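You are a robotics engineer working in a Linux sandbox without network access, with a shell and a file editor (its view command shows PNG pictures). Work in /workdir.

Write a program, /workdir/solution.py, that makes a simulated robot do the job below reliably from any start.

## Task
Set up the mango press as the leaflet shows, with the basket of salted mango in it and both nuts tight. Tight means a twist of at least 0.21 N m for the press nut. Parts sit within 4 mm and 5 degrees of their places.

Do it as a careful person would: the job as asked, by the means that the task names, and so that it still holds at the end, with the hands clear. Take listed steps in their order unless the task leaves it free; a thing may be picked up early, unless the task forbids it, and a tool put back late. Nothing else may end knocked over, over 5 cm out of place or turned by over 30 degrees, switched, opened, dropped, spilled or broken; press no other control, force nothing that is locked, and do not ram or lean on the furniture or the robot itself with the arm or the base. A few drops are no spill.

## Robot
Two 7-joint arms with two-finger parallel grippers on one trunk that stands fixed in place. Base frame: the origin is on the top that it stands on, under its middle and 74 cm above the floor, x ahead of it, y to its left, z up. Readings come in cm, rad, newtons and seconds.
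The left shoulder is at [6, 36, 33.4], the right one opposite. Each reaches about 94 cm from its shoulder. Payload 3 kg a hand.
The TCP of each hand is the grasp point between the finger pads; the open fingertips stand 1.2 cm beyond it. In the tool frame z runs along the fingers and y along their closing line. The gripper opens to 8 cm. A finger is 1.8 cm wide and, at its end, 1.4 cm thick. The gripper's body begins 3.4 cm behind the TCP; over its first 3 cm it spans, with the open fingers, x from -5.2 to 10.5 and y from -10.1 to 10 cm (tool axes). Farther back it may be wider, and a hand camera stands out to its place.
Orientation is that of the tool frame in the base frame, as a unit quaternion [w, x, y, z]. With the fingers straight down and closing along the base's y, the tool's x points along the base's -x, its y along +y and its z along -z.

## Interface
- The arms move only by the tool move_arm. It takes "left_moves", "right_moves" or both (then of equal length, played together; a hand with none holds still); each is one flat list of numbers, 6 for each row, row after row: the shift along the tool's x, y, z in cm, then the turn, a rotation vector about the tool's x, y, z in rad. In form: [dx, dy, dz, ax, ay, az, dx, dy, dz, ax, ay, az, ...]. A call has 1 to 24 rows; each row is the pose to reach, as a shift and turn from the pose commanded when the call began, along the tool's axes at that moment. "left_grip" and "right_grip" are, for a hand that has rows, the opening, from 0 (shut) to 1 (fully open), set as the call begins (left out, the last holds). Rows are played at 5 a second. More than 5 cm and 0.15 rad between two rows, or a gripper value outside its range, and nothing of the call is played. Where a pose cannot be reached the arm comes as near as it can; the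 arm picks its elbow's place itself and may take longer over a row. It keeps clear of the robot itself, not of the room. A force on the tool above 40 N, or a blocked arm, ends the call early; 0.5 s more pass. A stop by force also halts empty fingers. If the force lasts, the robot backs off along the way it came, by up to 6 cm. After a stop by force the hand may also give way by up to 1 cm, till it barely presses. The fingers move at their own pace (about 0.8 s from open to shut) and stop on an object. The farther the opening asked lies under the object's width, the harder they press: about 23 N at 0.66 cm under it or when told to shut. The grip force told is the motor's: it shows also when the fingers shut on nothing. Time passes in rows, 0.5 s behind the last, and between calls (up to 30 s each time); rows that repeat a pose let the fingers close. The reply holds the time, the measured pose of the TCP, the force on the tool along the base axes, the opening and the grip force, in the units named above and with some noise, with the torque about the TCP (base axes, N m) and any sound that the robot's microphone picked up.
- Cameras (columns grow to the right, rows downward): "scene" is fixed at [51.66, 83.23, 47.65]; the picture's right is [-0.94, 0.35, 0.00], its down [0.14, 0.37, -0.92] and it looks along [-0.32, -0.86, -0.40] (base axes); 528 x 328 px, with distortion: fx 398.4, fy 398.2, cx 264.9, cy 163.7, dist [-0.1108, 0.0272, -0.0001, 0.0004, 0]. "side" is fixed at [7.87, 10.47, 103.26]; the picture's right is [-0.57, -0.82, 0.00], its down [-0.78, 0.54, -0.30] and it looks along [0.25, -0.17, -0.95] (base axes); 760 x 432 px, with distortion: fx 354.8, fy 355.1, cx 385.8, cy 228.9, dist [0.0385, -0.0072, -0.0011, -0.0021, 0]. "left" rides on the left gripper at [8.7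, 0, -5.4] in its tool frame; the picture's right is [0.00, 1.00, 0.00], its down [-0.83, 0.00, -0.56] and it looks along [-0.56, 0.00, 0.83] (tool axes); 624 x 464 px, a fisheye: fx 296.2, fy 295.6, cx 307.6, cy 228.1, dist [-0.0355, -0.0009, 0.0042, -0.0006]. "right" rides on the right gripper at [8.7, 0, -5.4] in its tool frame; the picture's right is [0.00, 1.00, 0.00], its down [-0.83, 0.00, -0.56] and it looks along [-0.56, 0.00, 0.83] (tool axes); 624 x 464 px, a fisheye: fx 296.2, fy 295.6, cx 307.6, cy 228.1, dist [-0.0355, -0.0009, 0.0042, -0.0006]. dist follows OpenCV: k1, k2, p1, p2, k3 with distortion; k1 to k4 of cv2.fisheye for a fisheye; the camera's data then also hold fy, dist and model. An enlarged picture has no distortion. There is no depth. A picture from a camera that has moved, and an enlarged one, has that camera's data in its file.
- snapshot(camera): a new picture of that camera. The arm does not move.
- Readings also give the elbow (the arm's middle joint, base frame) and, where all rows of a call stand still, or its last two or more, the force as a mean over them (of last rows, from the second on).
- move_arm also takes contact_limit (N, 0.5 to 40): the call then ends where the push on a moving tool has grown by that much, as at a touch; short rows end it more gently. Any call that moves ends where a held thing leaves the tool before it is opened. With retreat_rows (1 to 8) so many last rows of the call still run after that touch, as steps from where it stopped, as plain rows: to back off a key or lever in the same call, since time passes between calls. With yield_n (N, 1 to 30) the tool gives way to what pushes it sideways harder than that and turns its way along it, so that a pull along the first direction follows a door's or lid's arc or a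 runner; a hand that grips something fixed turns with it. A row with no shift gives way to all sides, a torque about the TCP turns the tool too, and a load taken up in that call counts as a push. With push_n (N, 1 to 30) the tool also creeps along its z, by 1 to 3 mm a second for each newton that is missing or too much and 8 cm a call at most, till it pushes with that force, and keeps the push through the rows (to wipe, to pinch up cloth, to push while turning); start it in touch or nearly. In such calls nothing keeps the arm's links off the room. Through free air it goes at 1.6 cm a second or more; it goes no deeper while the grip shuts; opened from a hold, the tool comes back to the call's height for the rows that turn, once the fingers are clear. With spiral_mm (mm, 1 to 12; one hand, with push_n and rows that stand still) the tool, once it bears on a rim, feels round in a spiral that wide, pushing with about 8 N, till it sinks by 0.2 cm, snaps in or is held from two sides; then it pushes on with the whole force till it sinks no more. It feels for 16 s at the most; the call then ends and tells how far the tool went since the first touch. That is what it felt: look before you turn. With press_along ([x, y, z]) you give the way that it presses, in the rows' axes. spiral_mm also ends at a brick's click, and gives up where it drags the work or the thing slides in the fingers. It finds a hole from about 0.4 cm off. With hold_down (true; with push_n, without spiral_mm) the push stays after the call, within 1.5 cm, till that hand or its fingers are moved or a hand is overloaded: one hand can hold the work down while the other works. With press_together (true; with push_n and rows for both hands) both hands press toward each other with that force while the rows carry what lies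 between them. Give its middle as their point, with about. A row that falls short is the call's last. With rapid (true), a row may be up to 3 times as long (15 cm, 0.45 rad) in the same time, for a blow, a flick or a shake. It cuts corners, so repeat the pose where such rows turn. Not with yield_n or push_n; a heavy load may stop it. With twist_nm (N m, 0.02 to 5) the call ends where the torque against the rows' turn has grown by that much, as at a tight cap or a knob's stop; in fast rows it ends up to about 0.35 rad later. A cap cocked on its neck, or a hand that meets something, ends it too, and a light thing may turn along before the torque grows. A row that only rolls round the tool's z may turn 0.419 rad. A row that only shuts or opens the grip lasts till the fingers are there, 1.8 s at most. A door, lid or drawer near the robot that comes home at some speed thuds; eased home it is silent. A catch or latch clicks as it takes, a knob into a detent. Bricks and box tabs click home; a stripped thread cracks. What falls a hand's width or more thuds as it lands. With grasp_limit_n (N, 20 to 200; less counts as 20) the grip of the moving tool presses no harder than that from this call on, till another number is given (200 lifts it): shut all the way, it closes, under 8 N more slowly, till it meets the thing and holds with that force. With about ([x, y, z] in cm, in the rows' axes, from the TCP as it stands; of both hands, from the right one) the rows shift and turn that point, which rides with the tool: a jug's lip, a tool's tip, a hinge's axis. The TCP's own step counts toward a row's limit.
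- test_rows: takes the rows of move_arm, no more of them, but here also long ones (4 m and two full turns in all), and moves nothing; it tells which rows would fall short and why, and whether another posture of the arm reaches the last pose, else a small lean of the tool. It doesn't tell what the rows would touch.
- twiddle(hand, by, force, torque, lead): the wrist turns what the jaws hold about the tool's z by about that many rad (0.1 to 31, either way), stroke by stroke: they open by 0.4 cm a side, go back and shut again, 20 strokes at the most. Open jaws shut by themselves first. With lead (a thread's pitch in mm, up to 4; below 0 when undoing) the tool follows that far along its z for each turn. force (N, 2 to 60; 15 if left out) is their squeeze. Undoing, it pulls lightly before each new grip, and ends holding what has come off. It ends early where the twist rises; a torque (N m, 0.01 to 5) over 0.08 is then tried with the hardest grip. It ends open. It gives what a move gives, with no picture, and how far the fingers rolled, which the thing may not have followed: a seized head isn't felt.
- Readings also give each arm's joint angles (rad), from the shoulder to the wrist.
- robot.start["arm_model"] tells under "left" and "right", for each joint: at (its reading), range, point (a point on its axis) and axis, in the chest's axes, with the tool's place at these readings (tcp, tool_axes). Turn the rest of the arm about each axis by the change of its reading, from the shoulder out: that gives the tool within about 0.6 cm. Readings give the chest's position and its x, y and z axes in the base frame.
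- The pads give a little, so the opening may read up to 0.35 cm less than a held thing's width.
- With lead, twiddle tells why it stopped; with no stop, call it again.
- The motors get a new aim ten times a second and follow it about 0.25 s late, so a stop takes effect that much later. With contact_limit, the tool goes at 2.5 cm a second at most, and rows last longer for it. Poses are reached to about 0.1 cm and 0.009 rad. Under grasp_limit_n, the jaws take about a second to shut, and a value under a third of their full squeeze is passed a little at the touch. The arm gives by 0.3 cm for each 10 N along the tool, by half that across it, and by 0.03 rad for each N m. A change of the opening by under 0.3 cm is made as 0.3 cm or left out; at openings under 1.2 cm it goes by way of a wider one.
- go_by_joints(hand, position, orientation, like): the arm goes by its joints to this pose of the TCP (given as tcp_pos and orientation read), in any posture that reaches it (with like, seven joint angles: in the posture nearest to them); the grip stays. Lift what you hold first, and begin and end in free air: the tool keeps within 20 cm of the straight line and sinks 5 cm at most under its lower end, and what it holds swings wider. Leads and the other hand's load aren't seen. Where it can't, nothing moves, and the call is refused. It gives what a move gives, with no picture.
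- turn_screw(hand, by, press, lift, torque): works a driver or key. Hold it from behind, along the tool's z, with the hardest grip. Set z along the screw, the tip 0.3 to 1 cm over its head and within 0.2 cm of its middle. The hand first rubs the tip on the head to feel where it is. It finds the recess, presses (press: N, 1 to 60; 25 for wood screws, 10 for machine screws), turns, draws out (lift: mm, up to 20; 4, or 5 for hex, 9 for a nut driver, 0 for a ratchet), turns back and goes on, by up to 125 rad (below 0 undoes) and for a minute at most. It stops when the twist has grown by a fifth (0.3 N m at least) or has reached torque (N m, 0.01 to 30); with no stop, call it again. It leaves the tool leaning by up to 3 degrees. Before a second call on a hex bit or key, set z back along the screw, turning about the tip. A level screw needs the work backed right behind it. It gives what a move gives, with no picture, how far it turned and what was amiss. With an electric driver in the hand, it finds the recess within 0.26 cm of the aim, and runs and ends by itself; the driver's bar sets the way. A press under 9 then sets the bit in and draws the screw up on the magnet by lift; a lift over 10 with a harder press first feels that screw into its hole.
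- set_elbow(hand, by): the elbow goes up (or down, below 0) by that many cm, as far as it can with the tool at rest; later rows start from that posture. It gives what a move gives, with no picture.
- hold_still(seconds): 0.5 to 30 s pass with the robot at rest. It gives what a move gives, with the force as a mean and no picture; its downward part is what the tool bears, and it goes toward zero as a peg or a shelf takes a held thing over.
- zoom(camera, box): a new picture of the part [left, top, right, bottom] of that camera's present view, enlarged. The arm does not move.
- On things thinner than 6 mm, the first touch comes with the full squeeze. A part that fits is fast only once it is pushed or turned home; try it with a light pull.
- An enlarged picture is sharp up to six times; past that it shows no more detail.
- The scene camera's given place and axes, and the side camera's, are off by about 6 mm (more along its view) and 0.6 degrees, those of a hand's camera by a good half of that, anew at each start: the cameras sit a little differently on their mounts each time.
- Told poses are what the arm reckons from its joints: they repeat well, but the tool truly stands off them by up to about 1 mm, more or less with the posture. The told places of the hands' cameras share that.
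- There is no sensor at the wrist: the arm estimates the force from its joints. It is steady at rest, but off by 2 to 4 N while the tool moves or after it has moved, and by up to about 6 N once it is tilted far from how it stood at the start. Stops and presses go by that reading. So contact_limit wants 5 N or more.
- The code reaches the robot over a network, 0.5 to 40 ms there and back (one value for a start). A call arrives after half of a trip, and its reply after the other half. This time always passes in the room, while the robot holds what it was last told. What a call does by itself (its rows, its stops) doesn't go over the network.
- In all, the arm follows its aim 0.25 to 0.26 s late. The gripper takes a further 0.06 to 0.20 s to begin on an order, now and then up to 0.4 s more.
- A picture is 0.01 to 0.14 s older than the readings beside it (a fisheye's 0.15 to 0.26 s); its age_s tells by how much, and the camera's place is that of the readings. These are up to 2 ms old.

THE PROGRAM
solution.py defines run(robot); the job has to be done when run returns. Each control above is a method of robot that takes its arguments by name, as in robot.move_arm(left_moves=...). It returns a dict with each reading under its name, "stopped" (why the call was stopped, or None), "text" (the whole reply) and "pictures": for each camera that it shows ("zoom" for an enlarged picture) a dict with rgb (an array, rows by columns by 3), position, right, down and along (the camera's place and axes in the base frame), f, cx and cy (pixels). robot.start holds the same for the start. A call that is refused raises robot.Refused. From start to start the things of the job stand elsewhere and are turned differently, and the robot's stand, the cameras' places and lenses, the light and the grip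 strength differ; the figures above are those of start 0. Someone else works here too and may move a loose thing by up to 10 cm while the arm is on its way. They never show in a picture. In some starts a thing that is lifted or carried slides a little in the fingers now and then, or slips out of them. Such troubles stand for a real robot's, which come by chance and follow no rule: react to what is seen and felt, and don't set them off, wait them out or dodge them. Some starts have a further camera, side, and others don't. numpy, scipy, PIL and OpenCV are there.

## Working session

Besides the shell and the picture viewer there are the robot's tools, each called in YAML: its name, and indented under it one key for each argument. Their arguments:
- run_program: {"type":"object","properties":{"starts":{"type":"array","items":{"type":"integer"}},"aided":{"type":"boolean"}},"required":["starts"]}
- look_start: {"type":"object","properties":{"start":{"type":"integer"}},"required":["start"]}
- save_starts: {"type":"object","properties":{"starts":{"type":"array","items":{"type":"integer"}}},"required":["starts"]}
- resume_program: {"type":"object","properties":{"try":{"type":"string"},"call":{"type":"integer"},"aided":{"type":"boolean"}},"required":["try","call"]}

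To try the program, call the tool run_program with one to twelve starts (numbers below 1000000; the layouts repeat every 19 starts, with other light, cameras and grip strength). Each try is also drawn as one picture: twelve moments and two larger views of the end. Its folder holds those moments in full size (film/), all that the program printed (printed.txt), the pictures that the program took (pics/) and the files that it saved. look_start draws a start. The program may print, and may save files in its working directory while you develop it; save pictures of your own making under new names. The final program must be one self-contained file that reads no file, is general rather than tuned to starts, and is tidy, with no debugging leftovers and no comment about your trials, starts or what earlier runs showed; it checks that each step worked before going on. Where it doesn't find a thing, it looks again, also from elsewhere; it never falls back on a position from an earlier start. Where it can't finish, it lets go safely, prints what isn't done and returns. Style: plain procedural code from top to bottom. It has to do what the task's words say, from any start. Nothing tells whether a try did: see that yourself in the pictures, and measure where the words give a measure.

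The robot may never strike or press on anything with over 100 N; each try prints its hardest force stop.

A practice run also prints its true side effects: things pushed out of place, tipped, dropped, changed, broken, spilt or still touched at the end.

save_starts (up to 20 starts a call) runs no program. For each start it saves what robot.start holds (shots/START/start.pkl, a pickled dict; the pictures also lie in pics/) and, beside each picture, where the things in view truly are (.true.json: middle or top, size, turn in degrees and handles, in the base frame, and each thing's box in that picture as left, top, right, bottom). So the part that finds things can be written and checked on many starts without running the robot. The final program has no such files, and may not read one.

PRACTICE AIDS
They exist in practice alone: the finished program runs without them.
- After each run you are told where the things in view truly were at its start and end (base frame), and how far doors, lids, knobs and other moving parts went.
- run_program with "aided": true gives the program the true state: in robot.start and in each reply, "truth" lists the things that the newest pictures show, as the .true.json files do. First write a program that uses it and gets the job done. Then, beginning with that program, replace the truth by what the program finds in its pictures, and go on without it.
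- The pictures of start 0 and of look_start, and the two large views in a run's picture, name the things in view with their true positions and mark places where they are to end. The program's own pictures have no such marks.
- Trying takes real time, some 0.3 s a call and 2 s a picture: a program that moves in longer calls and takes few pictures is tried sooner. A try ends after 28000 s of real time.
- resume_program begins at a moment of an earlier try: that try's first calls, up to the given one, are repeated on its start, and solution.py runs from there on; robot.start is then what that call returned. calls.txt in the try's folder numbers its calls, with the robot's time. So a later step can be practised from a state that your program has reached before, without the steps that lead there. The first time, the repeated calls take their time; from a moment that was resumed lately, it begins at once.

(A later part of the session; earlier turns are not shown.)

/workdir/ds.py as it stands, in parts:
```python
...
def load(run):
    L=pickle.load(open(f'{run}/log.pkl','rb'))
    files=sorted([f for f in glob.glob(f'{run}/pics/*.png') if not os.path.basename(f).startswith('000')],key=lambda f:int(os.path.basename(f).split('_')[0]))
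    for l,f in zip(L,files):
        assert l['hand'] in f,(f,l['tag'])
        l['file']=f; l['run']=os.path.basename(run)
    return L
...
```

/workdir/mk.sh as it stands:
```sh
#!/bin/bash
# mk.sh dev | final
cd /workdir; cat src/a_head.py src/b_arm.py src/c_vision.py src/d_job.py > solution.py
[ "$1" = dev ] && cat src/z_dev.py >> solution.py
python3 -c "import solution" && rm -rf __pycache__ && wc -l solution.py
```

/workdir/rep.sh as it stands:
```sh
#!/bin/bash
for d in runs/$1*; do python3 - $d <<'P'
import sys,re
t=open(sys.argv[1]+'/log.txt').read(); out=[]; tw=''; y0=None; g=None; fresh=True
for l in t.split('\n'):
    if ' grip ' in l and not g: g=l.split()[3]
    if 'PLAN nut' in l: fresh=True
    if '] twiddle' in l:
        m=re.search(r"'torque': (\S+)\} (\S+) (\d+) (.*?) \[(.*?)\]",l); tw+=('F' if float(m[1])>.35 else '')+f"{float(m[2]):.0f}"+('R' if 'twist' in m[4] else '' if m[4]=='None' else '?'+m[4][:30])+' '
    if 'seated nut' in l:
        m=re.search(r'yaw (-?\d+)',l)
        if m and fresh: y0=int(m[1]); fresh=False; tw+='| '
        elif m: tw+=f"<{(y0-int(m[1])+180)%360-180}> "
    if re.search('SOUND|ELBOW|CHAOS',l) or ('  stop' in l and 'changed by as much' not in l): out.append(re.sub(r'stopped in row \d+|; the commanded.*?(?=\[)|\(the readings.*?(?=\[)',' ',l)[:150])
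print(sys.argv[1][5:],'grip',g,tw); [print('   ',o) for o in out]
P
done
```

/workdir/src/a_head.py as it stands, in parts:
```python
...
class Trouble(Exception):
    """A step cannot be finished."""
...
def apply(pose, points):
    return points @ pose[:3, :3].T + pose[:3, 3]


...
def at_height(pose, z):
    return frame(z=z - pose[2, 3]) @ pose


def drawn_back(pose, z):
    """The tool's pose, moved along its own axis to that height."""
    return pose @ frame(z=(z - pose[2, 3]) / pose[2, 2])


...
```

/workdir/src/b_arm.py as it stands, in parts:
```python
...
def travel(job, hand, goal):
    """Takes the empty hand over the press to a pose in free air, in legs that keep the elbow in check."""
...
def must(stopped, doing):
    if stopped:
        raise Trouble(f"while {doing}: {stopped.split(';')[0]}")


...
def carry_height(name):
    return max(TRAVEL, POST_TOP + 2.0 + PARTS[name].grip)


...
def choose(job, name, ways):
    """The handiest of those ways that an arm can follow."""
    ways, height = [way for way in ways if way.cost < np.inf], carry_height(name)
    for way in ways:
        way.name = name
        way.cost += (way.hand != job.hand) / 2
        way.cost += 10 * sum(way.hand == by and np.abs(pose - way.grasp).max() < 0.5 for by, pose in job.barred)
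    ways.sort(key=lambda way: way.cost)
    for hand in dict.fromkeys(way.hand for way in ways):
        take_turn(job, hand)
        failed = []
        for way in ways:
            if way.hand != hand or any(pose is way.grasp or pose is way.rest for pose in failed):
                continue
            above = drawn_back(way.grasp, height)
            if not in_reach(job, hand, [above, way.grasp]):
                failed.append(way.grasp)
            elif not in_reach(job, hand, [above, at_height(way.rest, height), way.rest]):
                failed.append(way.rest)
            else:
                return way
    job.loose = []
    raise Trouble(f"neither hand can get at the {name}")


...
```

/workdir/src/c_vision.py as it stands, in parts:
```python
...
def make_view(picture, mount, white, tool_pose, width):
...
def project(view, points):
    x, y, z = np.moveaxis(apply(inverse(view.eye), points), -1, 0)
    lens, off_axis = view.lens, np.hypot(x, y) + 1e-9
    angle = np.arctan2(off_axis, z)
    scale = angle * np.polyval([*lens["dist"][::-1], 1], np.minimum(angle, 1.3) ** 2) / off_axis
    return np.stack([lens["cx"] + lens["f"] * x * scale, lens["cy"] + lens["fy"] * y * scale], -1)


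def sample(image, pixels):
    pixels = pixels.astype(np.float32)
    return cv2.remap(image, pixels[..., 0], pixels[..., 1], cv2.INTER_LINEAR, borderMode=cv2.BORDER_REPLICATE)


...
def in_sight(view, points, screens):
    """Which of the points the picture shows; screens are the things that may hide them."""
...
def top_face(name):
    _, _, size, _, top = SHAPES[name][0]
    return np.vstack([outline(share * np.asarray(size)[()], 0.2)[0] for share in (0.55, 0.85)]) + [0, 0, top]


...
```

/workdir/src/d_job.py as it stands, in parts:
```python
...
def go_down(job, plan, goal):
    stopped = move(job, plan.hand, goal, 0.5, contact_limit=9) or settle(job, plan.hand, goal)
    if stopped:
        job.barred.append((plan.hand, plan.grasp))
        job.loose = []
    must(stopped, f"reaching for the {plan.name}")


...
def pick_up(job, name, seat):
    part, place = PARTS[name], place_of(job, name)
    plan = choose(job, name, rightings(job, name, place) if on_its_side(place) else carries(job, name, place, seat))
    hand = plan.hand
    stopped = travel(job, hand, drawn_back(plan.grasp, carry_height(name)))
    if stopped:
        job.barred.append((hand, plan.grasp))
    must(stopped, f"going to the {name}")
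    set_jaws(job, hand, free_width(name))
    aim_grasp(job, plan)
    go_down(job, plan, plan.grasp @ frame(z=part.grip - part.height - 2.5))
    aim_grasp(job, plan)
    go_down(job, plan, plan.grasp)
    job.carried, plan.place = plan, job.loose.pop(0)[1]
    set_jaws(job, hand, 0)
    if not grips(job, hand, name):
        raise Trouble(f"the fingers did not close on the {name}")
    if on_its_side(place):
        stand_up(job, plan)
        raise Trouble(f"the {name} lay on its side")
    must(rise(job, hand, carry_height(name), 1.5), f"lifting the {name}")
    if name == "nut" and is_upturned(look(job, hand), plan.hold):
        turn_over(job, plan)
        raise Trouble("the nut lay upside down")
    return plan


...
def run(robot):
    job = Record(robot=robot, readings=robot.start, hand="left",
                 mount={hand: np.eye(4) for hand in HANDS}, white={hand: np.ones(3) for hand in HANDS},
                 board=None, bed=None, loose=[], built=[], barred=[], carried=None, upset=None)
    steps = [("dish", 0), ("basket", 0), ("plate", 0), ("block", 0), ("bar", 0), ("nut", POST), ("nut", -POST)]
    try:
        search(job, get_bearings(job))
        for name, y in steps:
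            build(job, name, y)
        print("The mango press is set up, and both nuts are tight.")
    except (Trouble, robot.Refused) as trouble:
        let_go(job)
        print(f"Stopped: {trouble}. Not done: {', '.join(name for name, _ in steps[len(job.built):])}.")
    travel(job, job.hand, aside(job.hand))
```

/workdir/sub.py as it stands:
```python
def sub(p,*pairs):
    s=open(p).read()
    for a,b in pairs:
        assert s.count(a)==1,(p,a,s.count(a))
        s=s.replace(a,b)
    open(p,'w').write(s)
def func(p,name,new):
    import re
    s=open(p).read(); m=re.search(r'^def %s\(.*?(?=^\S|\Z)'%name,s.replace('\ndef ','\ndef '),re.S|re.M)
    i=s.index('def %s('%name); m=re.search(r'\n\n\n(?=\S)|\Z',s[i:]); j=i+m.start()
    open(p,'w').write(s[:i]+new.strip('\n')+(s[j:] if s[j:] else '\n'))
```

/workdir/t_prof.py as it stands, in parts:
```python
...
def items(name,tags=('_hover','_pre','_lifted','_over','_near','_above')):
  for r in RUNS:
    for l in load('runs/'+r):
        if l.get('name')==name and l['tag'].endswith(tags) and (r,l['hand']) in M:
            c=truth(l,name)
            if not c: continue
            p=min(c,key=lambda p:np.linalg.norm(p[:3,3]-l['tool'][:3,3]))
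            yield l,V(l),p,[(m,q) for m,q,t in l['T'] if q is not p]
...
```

```bash
cd /workdir && python3 - <<'E'
from sub import *
func('src/c_vision.py','board_colour','''
def board_colour(view, board):
    """How the board's white comes out in this camera, with green as 1."""
    face = apply(board, top_face("board"))
    colours = sample(view.image, project(view, face[in_sight(view, face, [])])[None])[0] + 8
    return np.median(colours / colours[:, 1:2], 0)
''')
E
cat > t_w.py <<'E'
import pickle,numpy as np,ds
globals().update(ds.src('a_head','b_arm','c_vision'))
R=pickle.load(open('col.pkl','rb')); W={}
for r,h,i,tag,n,c,up in R:
    if n=='board' and tag=='survey': W.setdefault((r,h),(np.median(c,0)[:2],i))
D=[]
for (r,h),(w,i) in W.items():
    L=ds.load('runs/'+r); l=L[i-1]; bed=[p for n,p,t in l['T'] if n=='bed'][0]
    v=make_view(ds.pic(l),np.eye(4),np.ones(3),l['tool'],l['opening']); c=np.log(board_colour(v,at_height(bed,0)))
    D.append(np.array([c[0]-c[1],c[1]-c[2]])-w)
print(np.percentile(D,[0,5,50,95,100],axis=0).round(3).T)
E
python3 t_w.py; ./mk.sh dev;  (time OMP_NUM_THREADS=1 python3 t_reg.py new nut,bar) 2>&1 | grep -v '^$'
```

```text
[[-0.004  0.001  0.004  0.011  0.014]
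 [-0.005  0.001  0.006  0.017  0.023]]
1342 solution.py
40 [('runs/026_start40', 'base', np.float64(0.24192646785678953), np.float64(1.2452803283453813))]
survey bar 40 true [0.58 0.59 0.63 0.77] false [0.4  0.45 0.46 0.47] [('020_start4', 0, 0.76, 0.43), ('021_start24', 0, 0.71, 0.38), ('021_start28', 0, 0.76, 0.43), ('026_start34', 0, 0.68, 0.42), ('021_start35', 0, 0.79, 0.44), ('026_start36', 0, 0.78, 0.44)]
survey nut 40 true [0.   0.   0.44 0.7 ] false [0.33 0.37 0.38 0.41] [('021_start31', 0, 0.42, 0.37), ('021_start32', 0, 0.0, 0.34), ('026_start38', 0, 0.77, 0.37), ('032_start41', 0, 0.46, 0.36), ('027_start46', 0, 0.71, 0.37), ('027_start51', 0, 0.0, 0.34)]
aim bar 97 true [0.   0.46 0.69 0.76] false [0.44 0.53 0.57 0.68] [('020_start20', 45, 0.79, 0.43), ('020_start20', 46, 0.78, 0.51), ('020_start20', 47, 0.76, 0.43), ('020_start20', 48, 0.76, 0.5), ('020_start4', 36, 0.74, 0.46), ('020_start4', 37, 0.78, 0.53)]
aim nut 177 true [0.42 0.52 0.57 0.67] false [0.02 0.07 0.1  0.11] []
real	5m8.055s
user	9m53.093s
sys	0m12.257s
```

```bash
cd /workdir && python3 - <<'E'
from sub import *
sub('src/b_arm.py',
('''        way.cost += 10 * sum(way.hand == by and np.abs(pose - way.grasp).max() < 0.5 for by, pose in job.barred)
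''','''        way.cost += 10 * sum(way.hand == old.hand and np.abs(way.grasp - old.grasp).max() < 0.5 for old in job.tried)
'''))
sub('src/d_job.py',
('''        job.barred.append((plan.hand, plan.grasp))
        job.loose = []
''','''        job.loose = []
'''),
('''    stopped = travel(job, hand, drawn_back(plan.grasp, carry_height(name)))
    if stopped:
        job.barred.append((hand, plan.grasp))
    must(stopped, f"going to the {name}")
''','''    job.tried.append(plan)
    must(travel(job, hand, drawn_back(plan.grasp, carry_height(name))), f"going to the {name}")
'''),
('''        raise Trouble(f"the fingers did not close on the {name}")
''','''        raise Trouble(f"the fingers did not close on the {name}")
    job.tried.clear()
'''),
('barred=[]','tried=[]'))
sub('src/b_arm.py',('''    """The handiest of those ways that an arm can follow."""''','''    """The handiest of those ways that an arm can follow. Those like one tried in vain come last."""'''))
E
./mk.sh dev; grep -n barred src/*.py; ls chaos.py
```

```text
1340 solution.py
src/t_flip.py:6:    return Record(robot=robot,readings=robot.start,hand=e['hand'],mount=mount,board=e['board'],bed=e['bed'],loose=e['loose'],built=e['built'],barred=[],carried=e['plan'] and Record(**e['plan']))
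src/t_lay.py:6:    return Record(robot=robot,readings=robot.start,hand=e['hand'],mount=mount,board=e['board'],bed=e['bed'],loose=e['loose'],built=e['built'],barred=[],lifted=None,carried=e['plan'] and Record(**e['plan']))
src/t_reach.py:6:    return Record(robot=robot,readings=robot.start,hand=e['hand'],mount=mount,board=e['board'],bed=e['bed'],loose=e['loose'],built=e['built'],barred=[],carried=None)
src/t_rim.py:6:    return Record(robot=robot,readings=robot.start,hand=e['hand'],mount=mount,board=e['board'],bed=e['bed'],loose=e['loose'],built=e['built'],barred=[],lifted=None,carried=e['plan'] and Record(**e['plan']))
src/t_rim2.py:6:    return Record(robot=robot,readings=robot.start,hand=e['hand'],mount=mount,board=e['board'],bed=e['bed'],loose=e['loose'],built=e['built'],barred=[],lifted=None,carried=e['plan'] and Record(**e['plan']))ls: cannot access 'chaos.py': No such file or directory
```

run_program:
  starts: [80,76,83,84,85,86,87,88]
  aided: true

```text
start 80: the program ran to its end; ended at 912 s after 517 calls; force stops 0; side effects: none; picture: runs/048_start80/film.png
truly, at the start (base frame, cm): brine dish middle [38.2, 22.8, 2.1], turned -90.0 degrees; mango basket middle [40.3, -16.1, 4.3], turned -113.0 degrees; pressing plate middle [24.0, 22.7, 2.3], turned 83.0 degrees; pressure block middle [21.3, 32.7, 3.5], turned -58.0 degrees; press bar middle [23.8, -18.9, 1.6], turned -90.0 degrees; press nut middle [29.5, -23.6, 1.5], turned -26.0 degrees; press nut middle [39.0, -26.3, 1.5], turned 78.0 degrees; mango press leaflet middle [58.7, 0.0, 13.3], turned -87.0 degrees
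truly, at the end (base frame, cm): brine dish middle [32.9, 3.3, 4.2], turned -123.0 degrees; mango basket middle [33.0, 3.4, 6.8], turned -113.0 degrees; pressing plate middle [33.0, 3.3, 10.0], turned 77.0 degrees; pressure block middle [33.0, 3.3, 12.0], turned -63.0 degrees; press bar middle [32.9, 3.2, 14.6], turned -91.0 degrees; press nut middle [32.8, -4.5, 16.1], turned -57.0 degrees; press nut middle [33.0, 11.1, 16.1], turned 117.0 degrees; mango press leaflet middle [58.7, 0.0, 13.3], turned -87.0 degrees
The mango press is set up, and both nuts are tight.

start 76: the program ran to its end; ended at 922 s after 508 calls; force stops 0; side effects: none; picture: runs/048_start76/film.png
truly, at the start (base frame, cm): brine dish middle [38.2, 22.8, 2.1], turned -90.0 degrees; mango basket middle [38.8, -16.2, 4.3], turned -90.0 degrees; pressing plate middle [26.0, 23.5, 2.3], turned 113.0 degrees; pressure block middle [41.0, 32.1, 3.5], turned -174.0 degrees; press bar middle [23.8, -18.9, 1.6], turned -90.0 degrees; press nut middle [28.8, -26.6, 1.5], turned 44.0 degrees; press nut middle [41.6, -27.4, 1.5], turned -121.0 degrees; mango press leaflet middle [58.2, 4.0, 13.3], turned -86.0 degrees; press bed middle [33.0, 3.3, 8.6], turned -90.0 degrees; press work board middle [33.0, 3.3, 0.4], turned -90.0 degrees
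truly, at the end (base frame, cm): brine dish middle [33.0, 3.4, 4.2], turned -122.0 degrees; mango basket middle [33.0, 3.3, 6.8], turned -89.0 degrees; pressing plate middle [33.1, 3.3, 10.0], turned 121.0 degrees; pressure block middle [33.0, 3.4, 12.0], turned 150.0 degrees; press bar middle [32.9, 3.4, 14.6], turned -91.0 degrees; press nut middle [33.1, 11.1, 16.1], turned 27.0 degrees; press nut middle [32.8, -4.5, 16.1], turned -67.0 degrees; mango press leaflet middle [58.2, 4.0, 13.3], turned -86.0 degrees
The mango press is set up, and both nuts are tight.

start 83: the program ran to its end; ended at 967 s after 521 calls; force stops 0; side effects: none; picture: runs/048_start83/film.png
truly, at the start (base frame, cm): brine dish middle [38.2, 22.8, 2.1], turned -90.0 degrees; mango basket middle [38.8, -16.2, 4.3], turned -90.0 degrees; pressing plate middle [21.6, 22.0, 2.3], turned 5.0 degrees; pressure block middle [26.0, 31.6, 3.5], turned -90.0 degrees; press bar middle [23.8, -18.9, 1.6], turned -90.0 degrees; press nut middle [30.9, -20.9, 1.5], turned -31.0 degrees; press nut middle [39.6, -27.1, 1.5], turned 117.0 degrees; mango press leaflet middle [57.4, 3.0, 13.3], turned -92.0 degrees; press bed middle [33.0, 3.3, 8.6], turned -90.0 degrees; press work board middle [33.0, 3.3, 0.4], turned -90.0 degrees
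truly, at the end (base frame, cm): brine dish middle [33.0, 3.3, 4.2], turned -121.0 degrees; mango basket middle [33.1, 3.4, 6.8], turned -89.0 degrees; pressing plate middle [33.1, 3.4, 10.0], turned 30.0 degrees; pressure block middle [33.1, 3.4, 12.0], turned -79.0 degrees; press bar middle [33.0, 3.4, 14.6], turned -90.0 degrees; press nut middle [33.1, 11.1, 16.1], turned -45.0 degrees; press nut middle [33.0, -4.5, 16.1], turned 170.0 degrees; mango press leaflet middle [57.4, 3.0, 13.3], turned -92.0 degrees
Trying the bar again: the bar has been moved.
The mango press is set up, and both nuts are tight.

start 84: the program ran to its end; ended at 912 s after 522 calls; force stops 0; side effects: none; picture: runs/048_start84/film.png
truly, at the start (base frame, cm): brine dish middle [38.2, 22.8, 2.1], turned -90.0 degrees; mango basket middle [37.4, -15.3, 4.3], turned -90.0 degrees; pressing plate middle [21.7, 21.8, 2.3], turned 29.0 degrees; pressure block middle [37.6, 32.8, 3.5], turned -131.0 degrees; press bar middle [23.8, -18.9, 1.6], turned -90.0 degrees; press nut middle [30.0, -13.2, 1.5], turned -90.0 degrees; press nut middle [28.5, -24.0, 1.5], turned -171.0 degrees; mango press leaflet middle [57.7, 9.5, 13.3], turned -93.0 degrees; press bed middle [33.0, 3.3, 8.6], turned -90.0 degrees; press work board middle [33.0, 3.3, 0.4], turned -90.0 degrees
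truly, at the end (base frame, cm): brine dish middle [32.9, 3.3, 4.2], turned -122.0 degrees; mango basket middle [32.8, 3.3, 6.8], turned -91.0 degrees; pressing plate middle [32.9, 3.4, 10.0], turned 37.0 degrees; pressure block middle [32.9, 3.4, 12.0], turned -151.0 degrees; press bar middle [32.8, 3.3, 14.6], turned -91.0 degrees; press nut middle [32.7, -4.5, 16.1], turned -125.0 degrees; press nut middle [33.1, 11.1, 16.1], turned 175.0 degrees; mango press leaflet middle [57.7, 9.5, 13.3], turned -93.0 degrees
Trying the basket again: while lifting the basket: stopped in row 6 (right hand): the held thing left the tool.
Trying the basket again: the basket has been moved.
The mango press is set up, and both nuts are tight.

start 85: the program ran to its end; ended at 931 s after 521 calls; force stops 0; side effects: none; picture: runs/048_start85/film.png
truly, at the start (base frame, cm): brine dish middle [38.2, 12.8, 2.1], turned -90.0 degrees; mango basket middle [38.8, -26.2, 4.3], turned -90.0 degrees; pressing plate middle [27.5, 13.2, 2.3], turned 171.0 degrees; pressure block middle [38.3, 21.9, 3.5], turned -70.0 degrees; press bar middle [23.8, -28.9, 1.6], turned -90.0 degrees; press nut middle [43.3, -35.7, 1.5], turned -82.0 degrees; press nut middle [31.5, -28.1, 1.5], turned 119.0 degrees; mango press leaflet middle [58.6, 3.4, 13.3], turned -87.0 degrees; press bed middle [33.0, -6.7, 8.6], turned -90.0 degrees; press work board middle [33.0, -6.7, 0.4], turned -90.0 degrees
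truly, at the end (base frame, cm): brine dish middle [33.0, -6.6, 4.2], turned -124.0 degrees; mango basket middle [33.0, -6.6, 6.8], turned -63.0 degrees; pressing plate middle [33.1, -6.6, 10.0], turned 113.0 degrees; pressure block middle [33.1, -6.7, 12.0], turned -90.0 degrees; press bar middle [33.0, -6.7, 14.6], turned -91.0 degrees; press nut middle [33.1, 1.2, 16.1], turned -9.0 degrees; press nut middle [32.9, -14.4, 16.1], turned 116.0 degrees; mango press leaflet middle [58.6, 3.4, 13.3], turned -87.0 degrees
Trying the plate again: the plate has been moved.
The mango press is set up, and both nuts are tight.

start 86: the program ran to its end; ended at 925 s after 500 calls; force stops 0; side effects: none; picture: runs/048_start86/film.png
truly, at the start (base frame, cm): brine dish middle [38.2, 22.8, 2.1], turned -90.0 degrees; mango basket middle [38.8, -16.2, 4.3], turned -90.0 degrees; pressing plate middle [26.7, 23.2, 2.3], turned -23.0 degrees; pressure block middle [31.5, 33.4, 3.5], turned 51.0 degrees; press bar middle [23.8, -18.9, 1.6], turned -90.0 degrees; press nut middle [39.4, -23.5, 1.5], turned -87.0 degrees; press nut middle [34.3, -27.3, 1.5], turned 17.0 degrees; mango press leaflet middle [60.9, -3.4, 13.3], turned -92.0 degrees; press bed middle [33.0, 3.3, 8.6], turned -90.0 degrees; press work board middle [33.0, 3.3, 0.4], turned -90.0 degrees
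truly, at the end (base frame, cm): brine dish middle [33.0, 3.3, 4.2], turned -122.0 degrees; mango basket middle [32.9, 3.4, 6.8], turned -90.0 degrees; pressing plate middle [33.0, 3.3, 10.0], turned -14.0 degrees; pressure block middle [33.0, 3.3, 12.0], turned 60.0 degrees; press bar middle [32.9, 3.2, 14.6], turned -91.0 degrees; press nut middle [33.0, 11.1, 16.1], turned -24.0 degrees; press nut middle [32.8, -4.5, 16.1], turned 0.0 degrees; mango press leaflet middle [60.9, -3.4, 13.3], turned -92.0 degrees
The mango press is set up, and both nuts are tight.

start 87: the program ran to its end; ended at 896 s after 510 calls; force stops 0; side effects: none; picture: runs/048_start87/film.png
truly, at the start (base frame, cm): brine dish middle [38.2, 22.8, 2.1], turned -90.0 degrees; mango basket middle [38.8, -16.2, 4.3], turned -90.0 degrees; pressing plate middle [21.6, 28.7, 2.3], turned -34.0 degrees; pressure block middle [35.7, 32.5, 3.5], turned 153.0 degrees; press bar middle [23.8, -18.9, 1.6], turned -90.0 degrees; press nut middle [37.7, -23.8, 1.5], turned -67.0 degrees; press nut middle [30.5, -25.7, 1.5], turned -90.0 degrees; mango press leaflet middle [58.7, 5.7, 13.3], turned -96.0 degrees; press bed middle [33.0, 3.3, 8.6], turned -90.0 degrees; press work board middle [33.0, 3.3, 0.4], turned -90.0 degrees
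truly, at the end (base frame, cm): brine dish middle [33.1, 3.5, 4.2], turned -121.0 degrees; mango basket middle [33.1, 3.4, 6.8], turned -89.0 degrees; pressing plate middle [33.2, 3.4, 10.0], turned -40.0 degrees; pressure block middle [33.2, 3.4, 12.0], turned 147.0 degrees; press bar middle [33.1, 3.4, 14.6], turned -91.0 degrees; press nut middle [32.9, -4.4, 16.1], turned -19.0 degrees; press nut middle [33.2, 11.2, 16.1], turned -101.0 degrees; mango press leaflet middle [58.7, 5.7, 13.3], turned -96.0 degrees
The mango press is set up, and both nuts are tight.

start 88: the program ran to its end; ended at 973 s after 559 calls; force stops 0; side effects: none; picture: runs/048_start88/film.png
truly, at the start (base frame, cm): brine dish middle [38.2, 22.8, 2.1], turned -90.0 degrees; mango basket middle [38.8, -16.2, 4.3], turned -90.0 degrees; pressing plate middle [23.4, 20.7, 2.3], turned -173.0 degrees; pressure block middle [35.0, 33.3, 3.5], turned 157.0 degrees; press bar middle [21.7, -26.1, 1.6], turned -48.0 degrees; press nut middle [23.9, -10.8, 1.5], turned 155.0 degrees; press nut middle [39.2, -25.6, 1.5], turned 177.0 degrees; mango press leaflet middle [58.2, 11.3, 13.3], turned -93.0 degrees; press bed middle [33.0, 3.3, 8.6], turned -90.0 degrees; press work board middle [33.0, 3.3, 0.4], turned -90.0 degrees
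truly, at the end (base frame, cm): brine dish middle [33.0, 3.2, 4.2], turned -121.0 degrees; mango basket middle [33.1, 3.3, 6.8], turned -146.0 degrees; pressing plate middle [33.1, 3.3, 10.0], turned -150.0 degrees; pressure block middle [33.1, 3.3, 12.0], turned 166.0 degrees; press bar middle [33.0, 3.4, 14.6], turned -91.0 degrees; press nut middle [33.1, 11.1, 16.1], turned -180.0 degrees; press nut middle [32.9, -4.5, 16.1], turned -119.0 degrees; mango press leaflet middle [58.2, 11.3, 13.3], turned -93.0 degrees
Trying the basket again: while lifting the basket: stopped in row 5 (right hand): the held thing left the tool.
Trying the basket again: the basket has been moved.
Trying the basket again: the basket has been moved.
The mango press is set up, and both nuts are tight.
```

```bash
cd /workdir && ./rep.sh 048; grep -n "basket" runs/048_start88/log.txt | cut -c1-220 | head -30
```

```text
048_start76 grip 35.7 | 18 18 3R <11> <19> <19> | 18 18 3R <10> <21> <21> 
    [335 p40]   stop move_arm   (left hand): it sank and bears again, or is held from two sides [32.96, 3.33, 15.07] [-0.7, -0.8, 2.6]
048_start80 grip 26.2 | 18 18 4R <24> <31> <31> | 18 18 3R <27> <31> <31> 
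048_start83 grip 30.9 | 18 18 5?the arm has no room for the st <9> <17> <17> | 18 18 4R <-1> <18> <18> 
    [612 p48]   stop move_arm   (left hand): the torque grew by the amount asked [33.02, 11.19, 17.33] [2.5, -0.4, -0.4]
048_start84 grip 22.6 | 18 18 2R <11> <19> <19> | 18 18 3R <11> <19> <19> 
    [148 p16]   stop move_arm   (right hand): the held thing left the tool [33.6, -14.22, 14.86] [0.4, 0.9, -0.8]
048_start85 grip 30.1 | 18 18 7 <13> <24> <24> | 18 18 2R <9> <19> <19> 
    [592 p48]   stop move_arm   (right hand): the torque grew by the amount asked [33.0, 1.17, 17.2] [-0.7, -0.8, 0.9]
048_start86 grip 41.8 | 18 18 5R <10> <15> <15> | 18 18 3R <9> <17> <17> 
048_start87 grip 21.4 | 18 18 2R <11> <18> <18> | 18 18 3R <9> <14> <14> 
048_start88 grip 21.7 | 18 18 3R <25> <29> <29> | 18 18 4R <10> <14> <14> 
    [164 p17]   stop move_arm   (right hand): the held thing left the tool [35.14, -15.22, 14.54] [2.5, -1.9, -0.2]
4:[55 p8] stock False [('basket', [38.9, -16.18, 0.8]), ('plate', [23.38, 20.54, 0.8]), ('bar', [21.72, -26.14, 0.8]), ('dish', [38.31, 22.73, 0.8]), ('block', [35.04, 33.19, 0.8]), ('nut', [39.29, -25.59, 0.8]), ('nut',
5:[75 p9] stock True [('basket', [38.92, -16.26, 0.8]), ('plate', [23.38, 20.54, 0.8]), ('bar', [21.77, -26.22, 0.8]), ('dish', [38.31, 22.73, 0.8]), ('block', [35.04, 33.19, 0.8]), ('nut', [23.95, -10.87, 0.8]), ('nut',
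18:[142 p15] PLAN basket right [35.17, -15.26, 7.3] 75 -> 75 lean 0 cost 4.3 room 3.9
19:[146 p16]   locate basket [38.95, -16.15, 0.8] 0.58 err [0.15, 0.05, 0.0] tilt 0 yaw -90
20:[157 p17]   locate basket [38.97, -16.18, 0.87] 0.59 err [0.17, 0.02, 0.07] tilt 0 yaw -90
23:[164 p17] LET GO while lifting the basket: stopped in row 5 (right hand): the held thing left the tool
24:[169 p17] PLAN basket right [35.22, -15.17, 7.37] 75 -> 75 lean 0 cost 4.2 room 3.9
25:[172 p18]   locate basket [38.6, -16.25, 0.8] 0.11 err [3.2, -0.85, 0.0] tilt 0 yaw -87
26:[172 p18] LET GO the basket has been moved
27:[172 p18] PLAN basket right [38.23, -18.2, 7.29] 45 -> 105 lean 0 cost 4.5 room 2.9
28:[176 p19]   locate basket [35.47, -15.43, 0.8] 0.62 err [0.07, -0.03, -0.0] tilt 0 yaw -87
29:[187 p20]   locate basket [35.09, -15.5, 0.81] 0.03 err [5.99, 4.6, 0.01] tilt 0 yaw -145
30:[187 p20] LET GO the basket has been moved
31:[192 p20] PLAN basket left [32.97, -21.15, 7.4] -105 -> -105 lean 0 cost 4.6 room 4.0
32:[200 p21]   locate basket [29.12, -20.29, 0.81] 0.63 err [0.02, -0.19, 0.01] tilt 0 yaw -145
33:[211 p22]   locate basket [29.18, -20.24, 0.87] 0.68 err [0.08, -0.14, 0.07] tilt 0 yaw -145
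35:[225 p23]   held basket [0.05, -3.7, 6.52] [0.13, 0.09, 0.0] foot 18.6 0.7 open 0.36 err [0.15, -0.09, 0.1] tilt 0 yaw -145
37:[233 p24]   held basket [0.0, -3.73, 6.54] [0.15, -0.03, -0.0] foot 5.48 0.74 open 0.36 err [0.06, -0.14, 0.08] tilt 0 yaw -145
40:[240 p25]   held basket [0.01, -3.77, 6.54] [0.07, -0.03, 0.0] foot 3.39 0.66 open 0.36 err [0.09, -0.12, 0.09] tilt 0 yaw -145
42:[244 p26]   seated basket [0.02, 0.04, -0.03] 0.3 0.59 err [0.08, -0.13, 0.09] tilt 0 yaw -145
```

View /workdir/runs/048_start88/film.png

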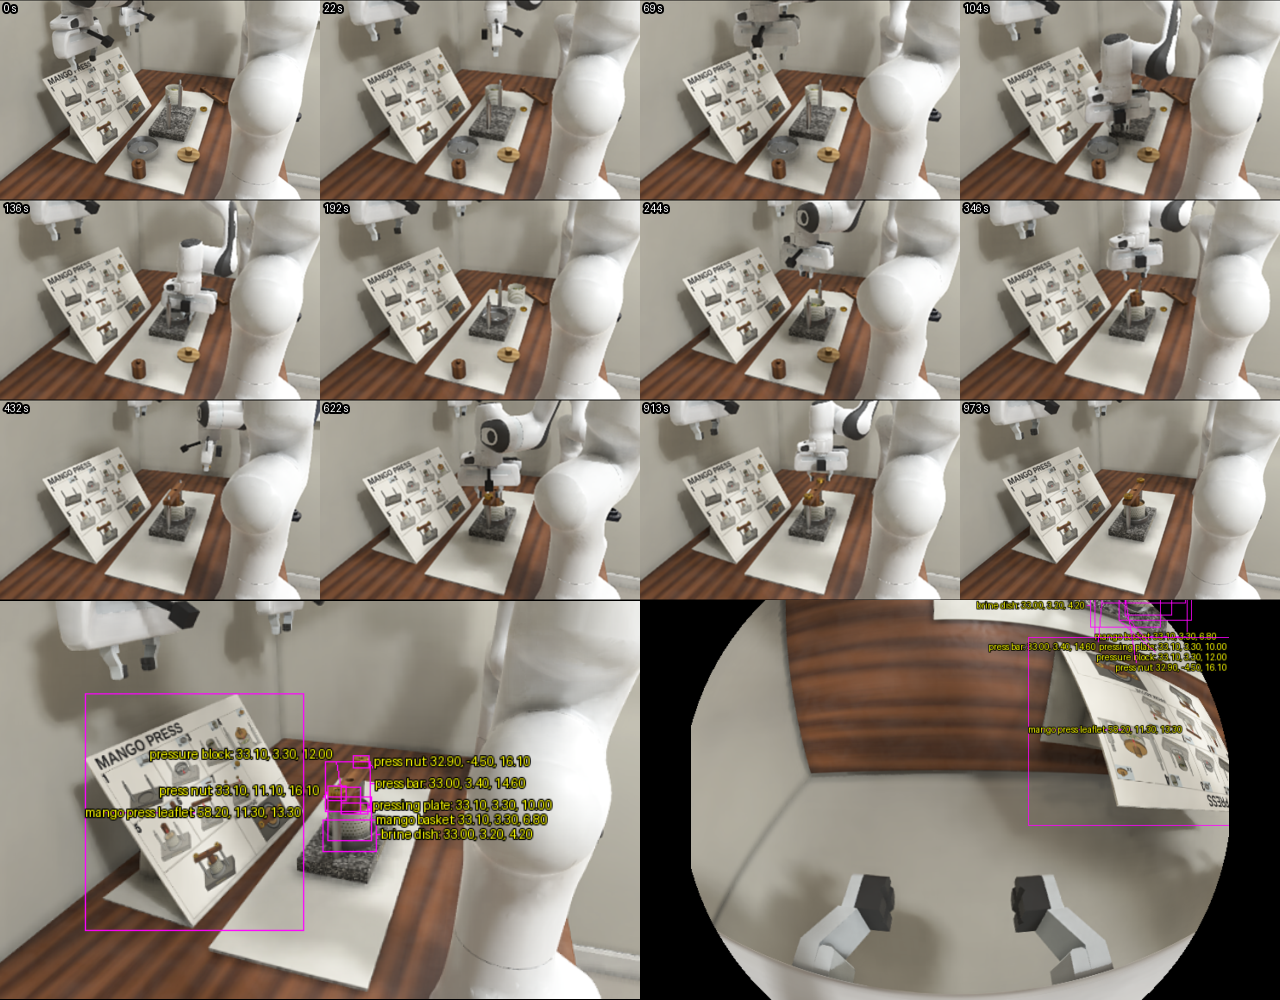

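```bash
cd /workdir; ./mk.sh final; awk 'length>120{print FILENAME": "FNR": "length}' solution.py; python3 -m pyflakes solution.py 2>&1 | head; python3 - <<'E'
import re,ast
s=open('/workdir/solution.py').read(); t=ast.parse(s)
names=[n.name for n in t.body if isinstance(n,(ast.FunctionDef,ast.ClassDef))]+[x.id for n in t.body if isinstance(n,ast.Assign) for tt in n.targets for x in ast.walk(tt) if isinstance(x,ast.Name)]
print([n for n in names if len(re.findall(r'\b%s\b'%n,s))<2])
for f in t.body:
    if isinstance(f,ast.FunctionDef):
        st={x.id for x in ast.walk(f) if isinstance(x,ast.Name) and isinstance(x.ctx,ast.Store)}|{a.arg for a in f.args.args}
        ld={x.id for x in ast.walk(f) if isinstance(x,ast.Name) and isinstance(x.ctx,ast.Load)}
        if st-ld-{'_'}: print(f.name,st-ld)
E
```

```text
1270 solution.py
solution.py: 1225: 121
python3.13: No module named pyflakes
['run']
in_sight {'lens'}
```

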